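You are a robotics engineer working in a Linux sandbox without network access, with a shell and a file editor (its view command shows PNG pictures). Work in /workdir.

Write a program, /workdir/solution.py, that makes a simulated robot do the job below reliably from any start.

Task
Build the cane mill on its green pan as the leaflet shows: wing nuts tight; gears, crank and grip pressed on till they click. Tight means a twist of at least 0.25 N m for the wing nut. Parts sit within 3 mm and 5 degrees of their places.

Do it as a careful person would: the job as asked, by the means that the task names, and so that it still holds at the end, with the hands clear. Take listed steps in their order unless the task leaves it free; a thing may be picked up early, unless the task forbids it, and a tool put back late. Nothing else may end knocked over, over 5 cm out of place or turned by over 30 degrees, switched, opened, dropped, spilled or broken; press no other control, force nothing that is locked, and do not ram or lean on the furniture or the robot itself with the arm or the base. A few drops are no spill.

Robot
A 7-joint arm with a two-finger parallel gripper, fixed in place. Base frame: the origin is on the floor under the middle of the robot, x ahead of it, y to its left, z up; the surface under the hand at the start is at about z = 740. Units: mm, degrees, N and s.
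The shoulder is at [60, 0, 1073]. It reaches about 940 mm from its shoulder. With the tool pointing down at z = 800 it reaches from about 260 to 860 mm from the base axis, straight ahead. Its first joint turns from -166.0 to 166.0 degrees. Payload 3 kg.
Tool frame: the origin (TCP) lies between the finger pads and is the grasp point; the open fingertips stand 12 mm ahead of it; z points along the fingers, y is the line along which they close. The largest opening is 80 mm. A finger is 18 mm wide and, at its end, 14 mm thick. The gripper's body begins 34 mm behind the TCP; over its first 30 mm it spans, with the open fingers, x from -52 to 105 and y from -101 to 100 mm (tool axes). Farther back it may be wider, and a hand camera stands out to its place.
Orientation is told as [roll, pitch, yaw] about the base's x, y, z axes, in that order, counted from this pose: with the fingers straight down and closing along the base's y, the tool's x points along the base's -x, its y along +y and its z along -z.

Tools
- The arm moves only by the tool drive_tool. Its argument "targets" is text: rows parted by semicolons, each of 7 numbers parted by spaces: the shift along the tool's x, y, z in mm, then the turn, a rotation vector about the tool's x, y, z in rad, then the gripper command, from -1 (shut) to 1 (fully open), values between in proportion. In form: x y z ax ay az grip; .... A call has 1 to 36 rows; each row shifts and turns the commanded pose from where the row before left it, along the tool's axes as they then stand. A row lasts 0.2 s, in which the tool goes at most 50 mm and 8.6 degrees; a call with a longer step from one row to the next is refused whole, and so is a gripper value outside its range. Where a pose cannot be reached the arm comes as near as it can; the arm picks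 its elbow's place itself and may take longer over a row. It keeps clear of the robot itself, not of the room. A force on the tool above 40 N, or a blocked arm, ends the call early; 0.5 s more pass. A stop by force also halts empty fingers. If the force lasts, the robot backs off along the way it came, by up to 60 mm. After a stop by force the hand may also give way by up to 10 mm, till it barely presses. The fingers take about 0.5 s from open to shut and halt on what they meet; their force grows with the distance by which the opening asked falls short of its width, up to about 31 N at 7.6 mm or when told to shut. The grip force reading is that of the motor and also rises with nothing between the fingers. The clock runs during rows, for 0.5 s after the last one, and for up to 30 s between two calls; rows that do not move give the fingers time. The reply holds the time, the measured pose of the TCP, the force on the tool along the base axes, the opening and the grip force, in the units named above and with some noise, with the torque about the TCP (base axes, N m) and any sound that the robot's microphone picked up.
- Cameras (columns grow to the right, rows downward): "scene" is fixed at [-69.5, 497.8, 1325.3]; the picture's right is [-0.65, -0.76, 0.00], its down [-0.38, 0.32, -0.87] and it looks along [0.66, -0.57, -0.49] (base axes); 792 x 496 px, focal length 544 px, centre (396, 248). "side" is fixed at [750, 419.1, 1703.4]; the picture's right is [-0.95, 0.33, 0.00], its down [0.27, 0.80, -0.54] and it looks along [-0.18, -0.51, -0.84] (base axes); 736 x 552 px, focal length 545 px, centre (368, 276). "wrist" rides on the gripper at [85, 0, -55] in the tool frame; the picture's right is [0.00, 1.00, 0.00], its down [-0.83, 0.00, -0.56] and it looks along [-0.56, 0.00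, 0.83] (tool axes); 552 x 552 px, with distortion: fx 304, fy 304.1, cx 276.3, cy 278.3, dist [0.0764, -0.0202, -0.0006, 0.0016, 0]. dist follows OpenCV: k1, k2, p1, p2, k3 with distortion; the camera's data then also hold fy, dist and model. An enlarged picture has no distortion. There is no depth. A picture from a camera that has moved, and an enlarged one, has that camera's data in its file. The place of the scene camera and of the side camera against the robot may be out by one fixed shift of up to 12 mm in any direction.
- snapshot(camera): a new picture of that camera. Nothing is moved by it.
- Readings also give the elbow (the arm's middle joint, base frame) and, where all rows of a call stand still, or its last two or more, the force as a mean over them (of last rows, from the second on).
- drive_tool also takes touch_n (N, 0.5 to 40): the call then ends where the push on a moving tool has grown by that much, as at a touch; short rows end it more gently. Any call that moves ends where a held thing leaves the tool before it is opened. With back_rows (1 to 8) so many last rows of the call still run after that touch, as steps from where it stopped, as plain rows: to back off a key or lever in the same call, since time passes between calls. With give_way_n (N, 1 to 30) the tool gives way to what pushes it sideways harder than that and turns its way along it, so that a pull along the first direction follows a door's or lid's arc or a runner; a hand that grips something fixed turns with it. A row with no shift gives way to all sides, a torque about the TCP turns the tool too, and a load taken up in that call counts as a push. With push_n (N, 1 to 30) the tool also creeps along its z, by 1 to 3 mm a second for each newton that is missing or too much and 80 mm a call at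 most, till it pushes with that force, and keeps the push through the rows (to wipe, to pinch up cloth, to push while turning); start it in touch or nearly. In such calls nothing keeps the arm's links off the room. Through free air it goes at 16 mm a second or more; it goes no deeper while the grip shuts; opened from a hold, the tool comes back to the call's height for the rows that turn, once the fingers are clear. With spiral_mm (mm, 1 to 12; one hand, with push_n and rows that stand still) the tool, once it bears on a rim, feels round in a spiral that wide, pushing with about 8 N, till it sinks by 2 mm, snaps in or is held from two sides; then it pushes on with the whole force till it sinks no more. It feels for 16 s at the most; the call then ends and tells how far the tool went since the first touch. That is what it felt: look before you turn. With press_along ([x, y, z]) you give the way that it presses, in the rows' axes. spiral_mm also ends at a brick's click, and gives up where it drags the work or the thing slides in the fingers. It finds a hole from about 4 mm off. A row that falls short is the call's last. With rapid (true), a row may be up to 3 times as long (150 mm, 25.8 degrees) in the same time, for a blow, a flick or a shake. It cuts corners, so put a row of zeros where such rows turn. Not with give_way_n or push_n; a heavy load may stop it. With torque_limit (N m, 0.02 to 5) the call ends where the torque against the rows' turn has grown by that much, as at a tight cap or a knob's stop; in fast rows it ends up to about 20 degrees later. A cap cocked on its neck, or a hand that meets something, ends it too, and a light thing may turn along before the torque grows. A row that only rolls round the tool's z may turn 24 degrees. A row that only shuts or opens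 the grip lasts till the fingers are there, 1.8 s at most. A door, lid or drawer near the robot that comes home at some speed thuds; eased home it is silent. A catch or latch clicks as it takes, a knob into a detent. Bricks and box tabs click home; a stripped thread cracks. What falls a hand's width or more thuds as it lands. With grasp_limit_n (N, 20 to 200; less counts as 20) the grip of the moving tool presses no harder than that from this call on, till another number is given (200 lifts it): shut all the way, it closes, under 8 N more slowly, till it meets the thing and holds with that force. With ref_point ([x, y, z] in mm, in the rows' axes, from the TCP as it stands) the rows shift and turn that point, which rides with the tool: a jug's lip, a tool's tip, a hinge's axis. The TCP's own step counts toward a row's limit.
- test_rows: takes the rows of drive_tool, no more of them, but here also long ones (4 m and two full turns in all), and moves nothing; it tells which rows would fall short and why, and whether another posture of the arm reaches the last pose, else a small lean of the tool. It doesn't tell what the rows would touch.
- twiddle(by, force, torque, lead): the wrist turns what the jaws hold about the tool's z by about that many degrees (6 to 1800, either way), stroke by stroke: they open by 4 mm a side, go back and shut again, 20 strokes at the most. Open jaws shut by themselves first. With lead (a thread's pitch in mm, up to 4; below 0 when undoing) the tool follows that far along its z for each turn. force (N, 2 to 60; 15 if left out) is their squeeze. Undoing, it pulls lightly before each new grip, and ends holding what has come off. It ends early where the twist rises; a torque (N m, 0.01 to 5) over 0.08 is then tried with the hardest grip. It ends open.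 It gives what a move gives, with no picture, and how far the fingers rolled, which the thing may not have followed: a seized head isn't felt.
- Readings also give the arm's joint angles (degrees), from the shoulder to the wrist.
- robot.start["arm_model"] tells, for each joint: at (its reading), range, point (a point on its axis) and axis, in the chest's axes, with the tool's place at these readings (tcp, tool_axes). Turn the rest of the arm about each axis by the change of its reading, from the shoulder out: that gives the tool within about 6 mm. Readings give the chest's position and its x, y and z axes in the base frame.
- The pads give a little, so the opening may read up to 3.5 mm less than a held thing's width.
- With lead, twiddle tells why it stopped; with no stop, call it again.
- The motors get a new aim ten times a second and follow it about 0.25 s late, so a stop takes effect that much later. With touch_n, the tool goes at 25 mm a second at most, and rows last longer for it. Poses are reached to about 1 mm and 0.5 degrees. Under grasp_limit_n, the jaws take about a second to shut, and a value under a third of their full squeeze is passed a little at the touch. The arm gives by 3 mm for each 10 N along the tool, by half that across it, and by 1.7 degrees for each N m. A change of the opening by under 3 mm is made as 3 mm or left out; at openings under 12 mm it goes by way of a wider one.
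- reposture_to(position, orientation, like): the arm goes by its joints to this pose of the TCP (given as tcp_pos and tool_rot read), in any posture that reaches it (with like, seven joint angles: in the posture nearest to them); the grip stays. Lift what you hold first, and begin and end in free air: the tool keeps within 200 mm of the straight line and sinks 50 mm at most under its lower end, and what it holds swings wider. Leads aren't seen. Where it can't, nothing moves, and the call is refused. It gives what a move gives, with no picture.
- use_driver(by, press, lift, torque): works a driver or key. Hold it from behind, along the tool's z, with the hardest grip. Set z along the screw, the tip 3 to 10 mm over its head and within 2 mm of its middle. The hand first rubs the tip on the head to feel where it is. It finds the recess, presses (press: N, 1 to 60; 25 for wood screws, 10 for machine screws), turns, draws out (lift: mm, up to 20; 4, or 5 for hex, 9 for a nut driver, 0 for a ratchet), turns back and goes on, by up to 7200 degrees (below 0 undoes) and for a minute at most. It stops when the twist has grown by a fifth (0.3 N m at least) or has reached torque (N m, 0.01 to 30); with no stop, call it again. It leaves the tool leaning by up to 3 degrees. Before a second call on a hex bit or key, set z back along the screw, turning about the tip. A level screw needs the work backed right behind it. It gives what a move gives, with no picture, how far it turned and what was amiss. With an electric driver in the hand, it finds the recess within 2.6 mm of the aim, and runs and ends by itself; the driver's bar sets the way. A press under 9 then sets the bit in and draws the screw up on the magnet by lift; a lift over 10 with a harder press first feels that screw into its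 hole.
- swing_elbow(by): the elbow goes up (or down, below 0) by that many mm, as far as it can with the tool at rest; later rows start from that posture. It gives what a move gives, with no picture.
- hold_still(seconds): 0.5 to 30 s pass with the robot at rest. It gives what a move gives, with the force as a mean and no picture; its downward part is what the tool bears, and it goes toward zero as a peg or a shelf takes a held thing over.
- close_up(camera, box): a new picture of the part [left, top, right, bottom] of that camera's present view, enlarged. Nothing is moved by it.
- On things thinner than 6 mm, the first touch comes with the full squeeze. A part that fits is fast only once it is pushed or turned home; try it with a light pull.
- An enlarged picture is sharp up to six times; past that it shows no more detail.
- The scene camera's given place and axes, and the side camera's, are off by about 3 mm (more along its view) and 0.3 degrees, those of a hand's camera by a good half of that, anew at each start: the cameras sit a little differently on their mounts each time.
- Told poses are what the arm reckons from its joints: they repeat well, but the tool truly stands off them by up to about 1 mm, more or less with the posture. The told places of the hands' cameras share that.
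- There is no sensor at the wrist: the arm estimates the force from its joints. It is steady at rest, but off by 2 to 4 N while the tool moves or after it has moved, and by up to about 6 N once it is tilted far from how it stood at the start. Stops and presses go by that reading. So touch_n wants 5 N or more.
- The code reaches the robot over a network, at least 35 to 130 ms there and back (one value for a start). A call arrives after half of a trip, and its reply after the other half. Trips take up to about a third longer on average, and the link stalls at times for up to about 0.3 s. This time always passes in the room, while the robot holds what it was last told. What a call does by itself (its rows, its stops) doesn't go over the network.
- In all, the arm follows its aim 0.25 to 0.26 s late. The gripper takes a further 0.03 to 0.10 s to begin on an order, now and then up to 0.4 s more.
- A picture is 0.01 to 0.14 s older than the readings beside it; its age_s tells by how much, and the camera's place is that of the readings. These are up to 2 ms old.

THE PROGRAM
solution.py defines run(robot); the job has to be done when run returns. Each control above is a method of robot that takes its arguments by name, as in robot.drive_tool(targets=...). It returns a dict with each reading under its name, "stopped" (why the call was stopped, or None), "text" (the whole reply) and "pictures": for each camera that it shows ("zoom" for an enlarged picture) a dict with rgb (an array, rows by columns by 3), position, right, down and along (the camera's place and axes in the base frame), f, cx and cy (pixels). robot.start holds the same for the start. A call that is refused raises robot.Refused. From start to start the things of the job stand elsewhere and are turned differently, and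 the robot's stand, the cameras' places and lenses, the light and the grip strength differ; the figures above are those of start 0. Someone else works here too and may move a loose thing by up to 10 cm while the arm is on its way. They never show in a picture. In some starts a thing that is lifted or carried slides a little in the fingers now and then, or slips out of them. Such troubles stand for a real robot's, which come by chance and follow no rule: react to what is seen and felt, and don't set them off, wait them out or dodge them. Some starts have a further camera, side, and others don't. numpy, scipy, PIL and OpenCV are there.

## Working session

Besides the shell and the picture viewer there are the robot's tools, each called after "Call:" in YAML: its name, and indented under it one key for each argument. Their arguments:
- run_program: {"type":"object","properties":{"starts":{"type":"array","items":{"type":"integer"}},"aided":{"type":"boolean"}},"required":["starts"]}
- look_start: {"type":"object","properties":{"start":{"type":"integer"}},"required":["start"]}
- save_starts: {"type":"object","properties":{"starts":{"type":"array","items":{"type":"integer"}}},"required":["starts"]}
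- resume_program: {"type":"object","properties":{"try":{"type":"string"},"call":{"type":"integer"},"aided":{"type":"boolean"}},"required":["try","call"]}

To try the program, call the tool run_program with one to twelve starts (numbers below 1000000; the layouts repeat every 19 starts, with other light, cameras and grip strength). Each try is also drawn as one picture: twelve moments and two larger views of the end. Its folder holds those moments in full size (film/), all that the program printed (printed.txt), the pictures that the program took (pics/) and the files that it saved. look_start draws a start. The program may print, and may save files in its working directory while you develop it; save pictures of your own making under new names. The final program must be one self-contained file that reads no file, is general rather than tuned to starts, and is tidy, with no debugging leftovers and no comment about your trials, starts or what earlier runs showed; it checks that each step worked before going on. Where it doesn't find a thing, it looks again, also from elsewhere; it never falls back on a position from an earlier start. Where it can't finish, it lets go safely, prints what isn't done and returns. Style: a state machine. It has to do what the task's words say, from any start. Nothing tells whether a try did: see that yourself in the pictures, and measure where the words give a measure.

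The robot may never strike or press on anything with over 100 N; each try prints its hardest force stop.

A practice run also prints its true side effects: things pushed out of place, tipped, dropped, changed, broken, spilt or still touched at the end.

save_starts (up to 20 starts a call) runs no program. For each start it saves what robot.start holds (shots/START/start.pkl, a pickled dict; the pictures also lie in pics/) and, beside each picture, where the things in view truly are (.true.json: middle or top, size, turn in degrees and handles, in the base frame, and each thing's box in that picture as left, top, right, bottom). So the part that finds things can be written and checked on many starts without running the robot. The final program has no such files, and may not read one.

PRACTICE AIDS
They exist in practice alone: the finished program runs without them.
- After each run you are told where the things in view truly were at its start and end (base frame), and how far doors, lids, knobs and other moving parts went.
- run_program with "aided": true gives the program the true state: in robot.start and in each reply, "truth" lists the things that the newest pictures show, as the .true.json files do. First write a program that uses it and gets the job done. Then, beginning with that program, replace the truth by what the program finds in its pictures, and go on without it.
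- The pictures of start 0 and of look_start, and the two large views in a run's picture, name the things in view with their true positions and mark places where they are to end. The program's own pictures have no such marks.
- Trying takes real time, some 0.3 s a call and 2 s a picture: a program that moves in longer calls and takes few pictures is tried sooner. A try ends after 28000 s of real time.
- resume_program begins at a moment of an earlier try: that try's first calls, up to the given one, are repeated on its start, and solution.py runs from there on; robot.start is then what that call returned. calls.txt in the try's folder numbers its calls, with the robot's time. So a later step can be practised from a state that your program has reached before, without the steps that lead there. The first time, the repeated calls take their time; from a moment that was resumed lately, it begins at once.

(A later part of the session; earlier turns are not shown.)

Call:
run_program:
  starts: [141,142,145,146,147,148,149,150,151,152,153,154]

```text
start 141: the program ran to its end; ended at 981 s after 694 calls; force stops 0; side effects: none; picture: runs/049_start141/film.png
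truly, at the start (base frame, mm): side roller middle [481.0, 407.0, 810.0], turned 62.0 degrees; side roller middle [802.0, 323.0, 810.0], turned -121.0 degrees; drive roller middle [703.0, 479.0, 822.0], turned -120.0 degrees; spacer sleeve middle [560.0, 425.0, 796.0], turned -90.0 degrees; spacer sleeve middle [561.0, 345.0, 796.0], turned -90.0 degrees; mill bridge middle [616.0, -359.0, 750.0], turned 102.0 degrees; juice strainer middle [718.0, 125.0, 756.0], turned 38.0 degrees; wing nut middle [481.0, 249.0, 751.0], turned -129.0 degrees; wing nut middle [332.0, 224.0, 751.0], turned -127.0 degrees; brass gear middle [339.0, -444.0, 754.0], turned -28.0 degrees; steel gear middle [444.0, -193.0, 752.0], turned -8.0 degrees; steel gear middle [484.0, -296.0, 752.0], turned -177.0 degrees; mill crank middle [349.0, -16.0, 752.0], turned 118.0 degrees; crank grip middle [719.0, -367.0, 754.0], turned -113.0 degrees
truly, at the end (base frame, mm): side roller middle [582.0, 56.0, 852.0], turned 48.0 degrees; side roller middle [582.0, -56.0, 852.0], turned -2.0 degrees; drive roller middle [582.0, 0.0, 865.0], turned 30.0 degrees; spacer sleeve middle [582.0, -125.0, 828.0], turned -128.0 degrees; spacer sleeve middle [582.0, 125.0, 828.0], turned 27.0 degrees; mill bridge middle [582.0, 0.0, 886.0], turned 90.0 degrees; juice strainer middle [511.0, 0.0, 786.0], turned -1.0 degrees; wing nut middle [582.0, 125.0, 907.0], turned 117.0 degrees; wing nut middle [582.0, -125.0, 907.0], turned 54.0 degrees; brass gear middle [582.0, -1.0, 911.0], turned -121.0 degrees; steel gear middle [582.0, 56.0, 910.0], turned -58.0 degrees; steel gear middle [582.0, -56.0, 910.0], turned -90.0 degrees; mill crank middle [583.0, -54.0, 947.0], turned -90.0 degrees; crank grip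 middle [583.0, -111.0, 967.0], turned -170.0 degrees
Done.

start 142: the program ran to its end; ended at 1130 s after 746 calls; force stops 0; side effects: none; picture: runs/049_start142/film.png
truly, at the start (base frame, mm): side roller middle [757.0, 461.0, 767.0], turned -83.0 degrees; side roller middle [727.0, 81.0, 810.0], turned -57.0 degrees; drive roller middle [766.0, 329.0, 822.0], turned -7.0 degrees; spacer sleeve middle [536.0, 394.0, 796.0], turned -98.0 degrees; spacer sleeve middle [525.0, 315.0, 796.0], turned -98.0 degrees; mill bridge middle [643.0, -384.0, 750.0], turned -88.0 degrees; juice strainer middle [327.0, 90.0, 756.0], turned 18.0 degrees; wing nut middle [357.0, 342.0, 751.0], turned -140.0 degrees; wing nut middle [436.0, 291.0, 751.0], turned -153.0 degrees; brass gear middle [426.0, -274.0, 754.0], turned 85.0 degrees; steel gear middle [696.0, -97.0, 752.0], turned 100.0 degrees; steel gear middle [400.0, -389.0, 752.0], turned 64.0 degrees; mill crank middle [286.0, -115.0, 752.0], turned -108.0 degrees; crank grip middle [761.0, -297.0, 754.0], turned -168.0 degrees
truly, at the end (base frame, mm): side roller middle [582.0, -56.0, 852.0], turned 110.0 degrees; side roller middle [582.0, 56.0, 852.0], turned -169.0 degrees; drive roller middle [582.0, -1.0, 865.0], turned 148.0 degrees; spacer sleeve middle [582.0, -125.0, 828.0], turned 73.0 degrees; spacer sleeve middle [582.0, 125.0, 828.0], turned 156.0 degrees; mill bridge middle [582.0, 0.0, 886.0], turned 90.0 degrees; juice strainer middle [512.0, 0.0, 786.0], turned -1.0 degrees; wing nut middle [582.0, 125.0, 907.0], turned -94.0 degrees; wing nut middle [582.0, -125.0, 907.0], turned -157.0 degrees; brass gear middle [583.0, -1.0, 911.0], turned 7.0 degrees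; steel gear middle [582.0, -57.0, 910.0], turned -123.0 degrees; steel gear middle [582.0, 56.0, 910.0], turned -156.0 degrees; mill crank middle [582.0, -55.0, 947.0], turned -90.0 degrees; crank grip middle [582.0, -112.0, 966.0], turned -50.0 degrees
Done.

start 145: the program ran to its end; ended at 1131 s after 769 calls; force stops 0; side effects: none; picture: runs/049_start145/film.png
truly, at the start (base frame, mm): side roller middle [889.0, 326.0, 810.0], turned -139.0 degrees; side roller middle [574.0, 154.0, 768.0], turned -63.0 degrees; drive roller middle [777.0, -96.0, 822.0], turned 48.0 degrees; spacer sleeve middle [520.0, 259.0, 796.0], turned -66.0 degrees; spacer sleeve middle [548.0, 207.0, 800.0], turned -79.0 degrees; mill bridge middle [489.0, -423.0, 750.0], turned -99.0 degrees; juice strainer middle [772.0, 65.0, 756.0], turned -36.0 degrees; wing nut middle [632.0, 260.0, 751.0], turned 99.0 degrees; wing nut middle [499.0, 388.0, 751.0], turned 175.0 degrees; brass gear middle [753.0, -535.0, 754.0], turned -29.0 degrees; steel gear middle [687.0, -372.0, 752.0], turned 174.0 degrees; steel gear middle [393.0, -99.0, 752.0], turned 176.0 degrees; mill crank middle [741.0, -268.0, 752.0], turned 25.0 degrees; crank grip middle [627.0, -547.0, 754.0], turned 151.0 degrees
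truly, at the end (base frame, mm): side roller middle [632.0, -106.0, 852.0], turned -5.0 degrees; side roller middle [632.0, 6.0, 852.0], turned -91.0 degrees; drive roller middle [632.0, -50.0, 865.0], turned -41.0 degrees; spacer sleeve middle [632.0, 75.0, 828.0], turned 145.0 degrees; spacer sleeve middle [632.0, -175.0, 828.0], turned -25.0 degrees; mill bridge middle [632.0, -50.0, 886.0], turned 90.0 degrees; juice strainer middle [562.0, -50.0, 786.0], turned -60.0 degrees; wing nut middle [632.0, -175.0, 907.0], turned 55.0 degrees; wing nut middle [632.0, 75.0, 907.0], turned -57.0 degrees; brass gear middle [631.0, -51.0, 911.0], turned -150.0 degrees; steel gear middle [632.0, -105.0, 910.0], turned 97.0 degrees; steel gear middle [631.0, 6.0, 910.0], turned 139.0 degrees; mill crank middle [632.0, -104.0, 947.0], turned -90.0 degrees; crank grip middle [632.0, -161.0, 967.0], turned -96.0 degrees
Done.

start 146: the program ran to its end; ended at 1143 s after 737 calls; force stops 0; side effects: none; picture: runs/049_start146/film.png
truly, at the start (base frame, mm): side roller middle [818.0, 457.0, 810.0], turned -128.0 degrees; side roller middle [764.0, 403.0, 767.0], turned -90.0 degrees; drive roller middle [367.0, 283.0, 822.0], turned 29.0 degrees; spacer sleeve middle [469.0, 442.0, 796.0], turned -108.0 degrees; spacer sleeve middle [445.0, 366.0, 796.0], turned -108.0 degrees; mill bridge middle [615.0, -293.0, 750.0], turned -89.0 degrees; juice strainer middle [391.0, 107.0, 756.0], turned 113.0 degrees; wing nut middle [734.0, 271.0, 751.0], turned 15.0 degrees; wing nut middle [447.0, 533.0, 751.0], turned 148.0 degrees; brass gear middle [713.0, -134.0, 754.0], turned -176.0 degrees; steel gear middle [706.0, 97.0, 752.0], turned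 21.0 degrees; steel gear middle [443.0, -224.0, 752.0], turned -32.0 degrees; mill crank middle [545.0, -305.0, 752.0], turned -87.0 degrees; crank grip middle [786.0, -207.0, 754.0], turned -175.0 degrees
truly, at the end (base frame, mm): side roller middle [582.0, 44.0, 852.0], turned -9.0 degrees; side roller middle [583.0, 156.0, 852.0], turned 126.0 degrees; drive roller middle [582.0, 99.0, 865.0], turned -121.0 degrees; spacer sleeve middle [582.0, -25.0, 828.0], turned 72.0 degrees; spacer sleeve middle [582.0, 224.0, 828.0], turned 118.0 degrees; mill bridge middle [583.0, 100.0, 886.0], turned -90.0 degrees; juice strainer middle [511.0, 99.0, 786.0], turned 104.0 degrees; wing nut middle [582.0, -25.0, 907.0], turned -9.0 degrees; wing nut middle [582.0, 225.0, 907.0], turned 74.0 degrees; brass gear middle [583.0, 98.0, 911.0], turned -59.0 degrees; steel gear middle [582.0, 44.0, 910.0], turned 143.0 degrees; steel gear middle [582.0, 156.0, 910.0], turned 106.0 degrees; mill crank middle [583.0, 45.0, 946.0], turned -90.0 degrees; crank grip middle [583.0, -12.0, 966.0], turned -34.0 degrees
Done.

start 147: the program ran to its end; ended at 1099 s after 713 calls; force stops 0; side effects: none; picture: runs/049_start147/film.png
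truly, at the start (base frame, mm): side roller middle [718.0, 429.0, 767.0], turned 175.0 degrees; side roller middle [848.0, 217.0, 810.0], turned 19.0 degrees; drive roller middle [562.0, 126.0, 767.0], turned 82.0 degrees; spacer sleeve middle [554.0, 323.0, 796.0], turned -104.0 degrees; spacer sleeve middle [535.0, 245.0, 796.0], turned -104.0 degrees; mill bridge middle [704.0, -519.0, 750.0], turned -92.0 degrees; juice strainer middle [743.0, -54.0, 756.0], turned -6.0 degrees; wing nut middle [486.0, 17.0, 751.0], turned -79.0 degrees; wing nut middle [472.0, 125.0, 751.0], turned -77.0 degrees; brass gear middle [396.0, -362.0, 754.0], turned -25.0 degrees; steel gear middle [780.0, -136.0, 752.0], turned 99.0 degrees; steel gear middle [566.0, -504.0, 752.0], turned 110.0 degrees; mill crank middle [461.0, -103.0, 752.0], turned -98.0 degrees; crank grip middle [828.0, -439.0, 754.0], turned 89.0 degrees
truly, at the end (base frame, mm): side roller middle [632.0, -44.0, 852.0], turned -161.0 degrees; side roller middle [632.0, -156.0, 852.0], turned 151.0 degrees; drive roller middle [632.0, -101.0, 865.0], turned 71.0 degrees; spacer sleeve middle [633.0, -225.0, 828.0], turned -152.0 degrees; spacer sleeve middle [632.0, 26.0, 828.0], turned -153.0 degrees; mill bridge middle [632.0, -101.0, 886.0], turned 90.0 degrees; juice strainer middle [561.0, -100.0, 786.0], turned -10.0 degrees; wing nut middle [632.0, 25.0, 907.0], turned 145.0 degrees; wing nut middle [632.0, -225.0, 907.0], turned -58.0 degrees; brass gear middle [632.0, -101.0, 911.0], turned 41.0 degrees; steel gear middle [632.0, -156.0, 910.0], turned 9.0 degrees; steel gear middle [632.0, -45.0, 910.0], turned -156.0 degrees; mill crank middle [632.0, -156.0, 946.0], turned -90.0 degrees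; crank grip middle [632.0, -213.0, 966.0], turned -54.0 degrees
Done.

start 148: the program ran to its end; ended at 996 s after 669 calls; force stops 0; side effects: none; picture: runs/049_start148/film.png
truly, at the start (base frame, mm): side roller middle [846.0, 211.0, 810.0], turned -157.0 degrees; side roller middle [729.0, 60.0, 810.0], turned -12.0 degrees; drive roller middle [411.0, 124.0, 822.0], turned -108.0 degrees; spacer sleeve middle [500.0, 275.0, 796.0], turned -84.0 degrees; spacer sleeve middle [509.0, 195.0, 796.0], turned -84.0 degrees; mill bridge middle [716.0, -413.0, 750.0], turned -80.0 degrees; juice strainer middle [348.0, -95.0, 756.0], turned 100.0 degrees; wing nut middle [768.0, 129.0, 751.0], turned -176.0 degrees; wing nut middle [686.0, -25.0, 751.0], turned -112.0 degrees; brass gear middle [405.0, -273.0, 754.0], turned 54.0 degrees; steel gear middle [449.0, -448.0, 752.0], turned -56.0 degrees; steel gear middle [584.0, -492.0, 752.0], turned 149.0 degrees; mill crank middle [589.0, -339.0, 752.0], turned 107.0 degrees; crank grip middle [400.0, -559.0, 754.0], turned 155.0 degrees; peg board middle [505.0, 235.0, 754.0], turned -84.0 degrees; roller rack middle [645.0, 230.0, 749.0], turned -90.0 degrees
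truly, at the end (base frame, mm): side roller middle [582.0, -156.0, 852.0], turned -29.0 degrees; side roller middle [582.0, -44.0, 852.0], turned -59.0 degrees; drive roller middle [582.0, -101.0, 865.0], turned -136.0 degrees; spacer sleeve middle [582.0, -225.0, 828.0], turned 96.0 degrees; spacer sleeve middle [582.0, 25.0, 828.0], turned 144.0 degrees; mill bridge middle [582.0, -100.0, 886.0], turned -90.0 degrees; juice strainer middle [511.0, -100.0, 786.0], turned 112.0 degrees; wing nut middle [582.0, -225.0, 907.0], turned -138.0 degrees; wing nut middle [582.0, 25.0, 907.0], turned -127.0 degrees; brass gear middle [583.0, -101.0, 911.0], turned 9.0 degrees; steel gear middle [582.0, -44.0, 910.0], turned -123.0 degrees; steel gear middle [582.0, -155.0, 910.0], turned 102.0 degrees; mill crank middle [582.0, -155.0, 947.0], turned -90.0 degrees; crank grip middle [582.0, -212.0, 966.0], turned -74.0 degrees
Done.

start 149: the program ran to its end; ended at 1088 s after 713 calls; force stops 0; side effects: none; picture: runs/049_start149/film.png
truly, at the start (base frame, mm): side roller middle [123.0, 685.0, 810.0], turned -62.0 degrees; side roller middle [201.0, 633.0, 810.0], turned 25.0 degrees; drive roller middle [449.0, 732.0, 822.0], turned 81.0 degrees; spacer sleeve middle [187.0, 754.0, 796.0], turned -47.0 degrees; spacer sleeve middle [242.0, 696.0, 796.0], turned -47.0 degrees; mill bridge middle [749.0, 373.0, 750.0], turned -40.0 degrees; juice strainer middle [223.0, 465.0, 756.0], turned 91.0 degrees; wing nut middle [241.0, 550.0, 751.0], turned -150.0 degrees; wing nut middle [60.0, 780.0, 751.0], turned 4.0 degrees; brass gear middle [742.0, 192.0, 754.0], turned 114.0 degrees; steel gear middle [293.0, 397.0, 752.0],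 turned 87.0 degrees; steel gear middle [600.0, 99.0, 752.0], turned -6.0 degrees; mill crank middle [551.0, 613.0, 752.0], turned 160.0 degrees; crank grip middle [434.0, 215.0, 754.0], turned 5.0 degrees
truly, at the end (base frame, mm): side roller middle [522.0, 443.0, 852.0], turned -114.0 degrees; side roller middle [443.0, 522.0, 852.0], turned 34.0 degrees; drive roller middle [483.0, 482.0, 865.0], turned -116.0 degrees; spacer sleeve middle [571.0, 394.0, 828.0], turned 64.0 degrees; spacer sleeve middle [394.0, 570.0, 828.0], turned 74.0 degrees; mill bridge middle [483.0, 482.0, 886.0], turned -45.0 degrees; juice strainer middle [432.0, 433.0, 786.0], turned 44.0 degrees; wing nut middle [394.0, 571.0, 907.0], turned -47.0 degrees; wing nut middle [570.0, 394.0, 907.0], turned 153.0 degrees; brass gear middle [483.0, 482.0, 911.0], turned -176.0 degrees; steel gear middle [443.0, 523.0, 910.0], turned 88.0 degrees; steel gear middle [522.0, 443.0, 910.0], turned 152.0 degrees; mill crank middle [521.0, 444.0, 946.0], turned -45.0 degrees; crank grip middle [561.0, 403.0, 966.0], turned -31.0 degrees
Done.

start 150: the program ran to its end; ended at 1317 s after 854 calls; force stops 1, the hardest at 40 N; side effects: none; picture: runs/049_start150/film.png
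truly, at the start (base frame, mm): side roller middle [874.0, 324.0, 767.0], turned 90.0 degrees; side roller middle [759.0, 301.0, 767.0], turned 54.0 degrees; drive roller middle [355.0, 130.0, 822.0], turned -97.0 degrees; spacer sleeve middle [516.0, 329.0, 796.0], turned -82.0 degrees; spacer sleeve middle [527.0, 250.0, 796.0], turned -82.0 degrees; mill bridge middle [651.0, -435.0, 750.0], turned -48.0 degrees; juice strainer middle [438.0, 349.0, 756.0], turned -64.0 degrees; wing nut middle [504.0, 468.0, 751.0], turned 138.0 degrees; wing nut middle [715.0, 194.0, 751.0], turned -12.0 degrees; brass gear middle [473.0, -438.0, 754.0], turned -36.0 degrees; steel gear middle [434.0, 66.0, 752.0], turned -179.0 degrees; steel gear middle [678.0, 77.0, 752.0], turned -116.0 degrees; mill crank middle [393.0, -143.0, 752.0], turned 144.0 degrees; crank grip middle [624.0, -223.0, 754.0], turned -111.0 degrees
truly, at the end (base frame, mm): side roller middle [582.0, -56.0, 852.0], turned 180.0 degrees; side roller middle [582.0, 56.0, 852.0], turned 47.0 degrees; drive roller middle [582.0, 0.0, 865.0], turned -135.0 degrees; spacer sleeve middle [582.0, -125.0, 828.0], turned -4.0 degrees; spacer sleeve middle [582.0, 125.0, 828.0], turned -12.0 degrees; mill bridge middle [582.0, 0.0, 886.0], turned 90.0 degrees; juice strainer middle [511.0, 0.0, 786.0], turned -72.0 degrees; wing nut middle [582.0, 125.0, 907.0], turned 113.0 degrees; wing nut middle [582.0, -125.0, 907.0], turned -122.0 degrees; brass gear middle [583.0, 0.0, 911.0], turned 42.0 degrees; steel gear middle [582.0, 56.0, 910.0], turned -123.0 degrees; steel gear middle [581.0, -56.0, 910.0], turned -154.0 degrees; mill crank middle [582.0, -54.0, 947.0], turned -90.0 degrees; crank grip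 middle [582.0, -111.0, 967.0], turned 13.0 degrees
Done.

start 151: the program ran to its end; ended at 1049 s after 686 calls; force stops 0; side effects: none; picture: runs/049_start151/film.png
truly, at the start (base frame, mm): side roller middle [769.0, 212.0, 767.0], turned -72.0 degrees; side roller middle [732.0, 274.0, 810.0], turned -6.0 degrees; drive roller middle [550.0, 31.0, 822.0], turned 28.0 degrees; spacer sleeve middle [553.0, 221.0, 796.0], turned -79.0 degrees; spacer sleeve middle [568.0, 142.0, 796.0], turned -79.0 degrees; mill bridge middle [724.0, -459.0, 750.0], turned -108.0 degrees; juice strainer middle [458.0, 186.0, 756.0], turned 114.0 degrees; wing nut middle [418.0, -248.0, 751.0], turned 146.0 degrees; wing nut middle [409.0, -79.0, 751.0], turned -30.0 degrees; brass gear middle [354.0, -384.0, 754.0], turned 164.0 degrees; steel gear middle [711.0, -196.0, 752.0], turned 92.0 degrees; steel gear middle [499.0, -586.0, 752.0], turned -119.0 degrees; mill crank middle [597.0, -472.0, 752.0], turned 94.0 degrees; crank grip middle [388.0, -601.0, 754.0], turned 31.0 degrees
truly, at the end (base frame, mm): side roller middle [582.0, -256.0, 852.0], turned -70.0 degrees; side roller middle [582.0, -144.0, 852.0], turned 151.0 degrees; drive roller middle [582.0, -201.0, 865.0], turned 88.0 degrees; spacer sleeve middle [582.0, -325.0, 828.0], turned 88.0 degrees; spacer sleeve middle [582.0, -75.0, 828.0], turned 55.0 degrees; mill bridge middle [582.0, -201.0, 886.0], turned -90.0 degrees; juice strainer middle [512.0, -200.0, 786.0], turned 74.0 degrees; wing nut middle [582.0, -75.0, 907.0], turned -44.0 degrees; wing nut middle [582.0, -325.0, 907.0], turned -124.0 degrees; brass gear middle [582.0, -201.0, 911.0], turned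 107.0 degrees; steel gear middle [583.0, -144.0, 910.0], turned 43.0 degrees; steel gear middle [582.0, -256.0, 910.0], turned 172.0 degrees; mill crank middle [582.0, -255.0, 946.0], turned -90.0 degrees; crank grip middle [581.0, -312.0, 966.0], turned -95.0 degrees; peg board middle [560.0, 182.0, 754.0], turned -79.0 degrees
Done.

start 152: the program ran to its end; ended at 989 s after 693 calls; force stops 1, the hardest at 40 N; side effects: none; picture: runs/049_start152/film.png
truly, at the start (base frame, mm): side roller middle [791.0, 204.0, 810.0], turned -142.0 degrees; side roller middle [760.0, -29.0, 810.0], turned -33.0 degrees; drive roller middle [717.0, 63.0, 822.0], turned 119.0 degrees; spacer sleeve middle [606.0, 293.0, 796.0], turned -78.0 degrees; spacer sleeve middle [622.0, 215.0, 796.0], turned -78.0 degrees; mill bridge middle [701.0, -474.0, 750.0], turned -97.0 degrees; juice strainer middle [443.0, 120.0, 756.0], turned -113.0 degrees; wing nut middle [404.0, 269.0, 751.0], turned -48.0 degrees; wing nut middle [464.0, -109.0, 751.0], turned -134.0 degrees; brass gear middle [420.0, -386.0, 754.0], turned -168.0 degrees; steel gear middle [412.0, -490.0, 752.0], turned 95.0 degrees; steel gear middle [558.0, -641.0, 752.0], turned -70.0 degrees; mill crank middle [480.0, -239.0, 752.0], turned 108.0 degrees; crank grip middle [596.0, -458.0, 754.0], turned -101.0 degrees
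truly, at the end (base frame, mm): side roller middle [632.0, -156.0, 852.0], turned -28.0 degrees; side roller middle [632.0, -44.0, 852.0], turned 15.0 degrees; drive roller middle [632.0, -101.0, 865.0], turned -9.0 degrees; spacer sleeve middle [631.0, -225.0, 828.0], turned 116.0 degrees; spacer sleeve middle [632.0, 25.0, 828.0], turned 146.0 degrees; mill bridge middle [632.0, -100.0, 886.0], turned -90.0 degrees; juice strainer middle [561.0, -100.0, 786.0], turned -135.0 degrees; wing nut middle [632.0, -225.0, 907.0], turned 20.0 degrees; wing nut middle [632.0, 25.0, 907.0], turned -75.0 degrees; brass gear middle [632.0, -102.0, 911.0], turned -26.0 degrees; steel gear middle [632.0, -43.0, 910.0], turned 140.0 degrees; steel gear middle [632.0, -156.0, 910.0], turned 104.0 degrees; mill crank middle [632.0, -155.0, 946.0], turned -90.0 degrees; crank grip middle [632.0, -212.0, 966.0], turned -92.0 degrees
Done.

start 153: the program ran to its end; ended at 964 s after 651 calls; force stops 1, the hardest at 40 N; side effects: none; picture: runs/049_start153/film.png
truly, at the start (base frame, mm): side roller middle [573.0, 569.0, 810.0], turned -25.0 degrees; side roller middle [734.0, 490.0, 810.0], turned -81.0 degrees; drive roller middle [353.0, 356.0, 822.0], turned 14.0 degrees; spacer sleeve middle [528.0, 474.0, 796.0], turned -89.0 degrees; spacer sleeve middle [529.0, 394.0, 796.0], turned -89.0 degrees; mill bridge middle [715.0, -315.0, 750.0], turned -88.0 degrees; juice strainer middle [402.0, 171.0, 756.0], turned 153.0 degrees; wing nut middle [740.0, 354.0, 751.0], turned -128.0 degrees; wing nut middle [696.0, 11.0, 751.0], turned 135.0 degrees; brass gear middle [526.0, -302.0, 754.0], turned -124.0 degrees; steel gear middle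 [350.0, -222.0, 752.0], turned -138.0 degrees; steel gear middle [626.0, -467.0, 752.0], turned -117.0 degrees; mill crank middle [341.0, -75.0, 752.0], turned 57.0 degrees; crank grip middle [718.0, -88.0, 754.0], turned 96.0 degrees
truly, at the end (base frame, mm): side roller middle [582.0, 106.0, 852.0], turned 148.0 degrees; side roller middle [582.0, -6.0, 852.0], turned 24.0 degrees; drive roller middle [582.0, 50.0, 865.0], turned 54.0 degrees; spacer sleeve middle [582.0, -75.0, 828.0], turned 52.0 degrees; spacer sleeve middle [582.0, 175.0, 828.0], turned 57.0 degrees; mill bridge middle [582.0, 50.0, 886.0], turned 90.0 degrees; juice strainer middle [511.0, 50.0, 786.0], turned 136.0 degrees; wing nut middle [582.0, -75.0, 907.0], turned -44.0 degrees; wing nut middle [582.0, 175.0, 907.0], turned 73.0 degrees; brass gear middle [583.0, 49.0, 911.0], turned -24.0 degrees; steel gear middle [583.0, 106.0, 910.0], turned -25.0 degrees; steel gear middle [582.0, -7.0, 910.0], turned -58.0 degrees; mill crank middle [582.0, -4.0, 947.0], turned -90.0 degrees; crank grip middle [582.0, -61.0, 967.0], turned -11.0 degrees
Done.

start 154: the program ran to its end; ended at 1134 s after 749 calls; force stops 0; side effects: none; picture: runs/049_start154/film.png
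truly, at the start (base frame, mm): side roller middle [575.0, 561.0, 810.0], turned -66.0 degrees; side roller middle [757.0, 240.0, 767.0], turned -93.0 degrees; drive roller middle [796.0, 302.0, 822.0], turned 164.0 degrees; spacer sleeve middle [562.0, 425.0, 796.0], turned -90.0 degrees; spacer sleeve middle [562.0, 345.0, 796.0], turned -90.0 degrees; mill bridge middle [651.0, -478.0, 750.0], turned 62.0 degrees; juice strainer middle [448.0, 428.0, 756.0], turned 46.0 degrees; wing nut middle [691.0, 129.0, 751.0], turned 3.0 degrees; wing nut middle [730.0, 78.0, 751.0], turned -133.0 degrees; brass gear middle [447.0, -222.0, 754.0], turned 90.0 degrees; steel gear middle [356.0, -414.0, 752.0], turned 147.0 degrees; steel gear middle [386.0, -35.0, 752.0], turned -129.0 degrees; mill crank middle [707.0, -61.0, 752.0], turned 69.0 degrees; crank grip middle [636.0, -192.0, 754.0], turned -106.0 degrees
truly, at the end (base frame, mm): side roller middle [582.0, -56.0, 852.0], turned 31.0 degrees; side roller middle [582.0, 56.0, 852.0], turned 2.0 degrees; drive roller middle [582.0, 0.0, 865.0], turned -49.0 degrees; spacer sleeve middle [582.0, -125.0, 828.0], turned 124.0 degrees; spacer sleeve middle [581.0, 125.0, 828.0], turned -115.0 degrees; mill bridge middle [582.0, 1.0, 886.0], turned 90.0 degrees; juice strainer middle [511.0, 0.0, 786.0], turned -2.0 degrees; wing nut middle [582.0, 125.0, 907.0], turned -31.0 degrees; wing nut middle [582.0, -125.0, 907.0], turned 138.0 degrees; brass gear middle [582.0, 0.0, 911.0], turned 173.0 degrees; steel gear middle [583.0, 56.0, 910.0], turned -57.0 degrees; steel gear middle [582.0, -56.0, 910.0], turned 172.0 degrees; mill crank middle [582.0, -54.0, 947.0], turned -90.0 degrees; crank grip middle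 [582.0, -110.0, 967.0], turned 33.0 degrees
Done.
```

```bash
cd /workdir && cmp solution.py tmp/final_v1.py && echo same; ls runs/049_start150; for d in runs/049_start*; do echo "$d: $(cat $d/printed.txt | tr '\n' '|')"; done; tail -5 runs/049_start150/calls.txt; ls runs/049_start150/film; du -sh runs; df -h /workdir | tail -1
```

```text
same
calls.txt
film
film.png
pics
printed.txt
solution.py
runs/049_start141: Done.|
runs/049_start142: Done.|
runs/049_start145: Done.|
runs/049_start146: Done.|
runs/049_start147: Done.|
runs/049_start148: Done.|
runs/049_start149: Done.|
runs/049_start150: Done.|
runs/049_start151: Done.|
runs/049_start152: Done.|
runs/049_start153: Done.|
runs/049_start154: Done.|
850 1309.5 s drive_tool
851 1310.7 s drive_tool
852 1310.8 s close_up
853 1316.1 s drive_tool
854 1317.1 s drive_tool
00_0s.png
01_41s.png
02_104s.png
03_146s.png
04_218s.png
05_309s.png
06_473s.png
07_648s.png
08_804s.png
09_950s.png
10_1171s.png
11_1317s.png
16G	runs
/dev/vda        252G   17G   65G  21% /
```

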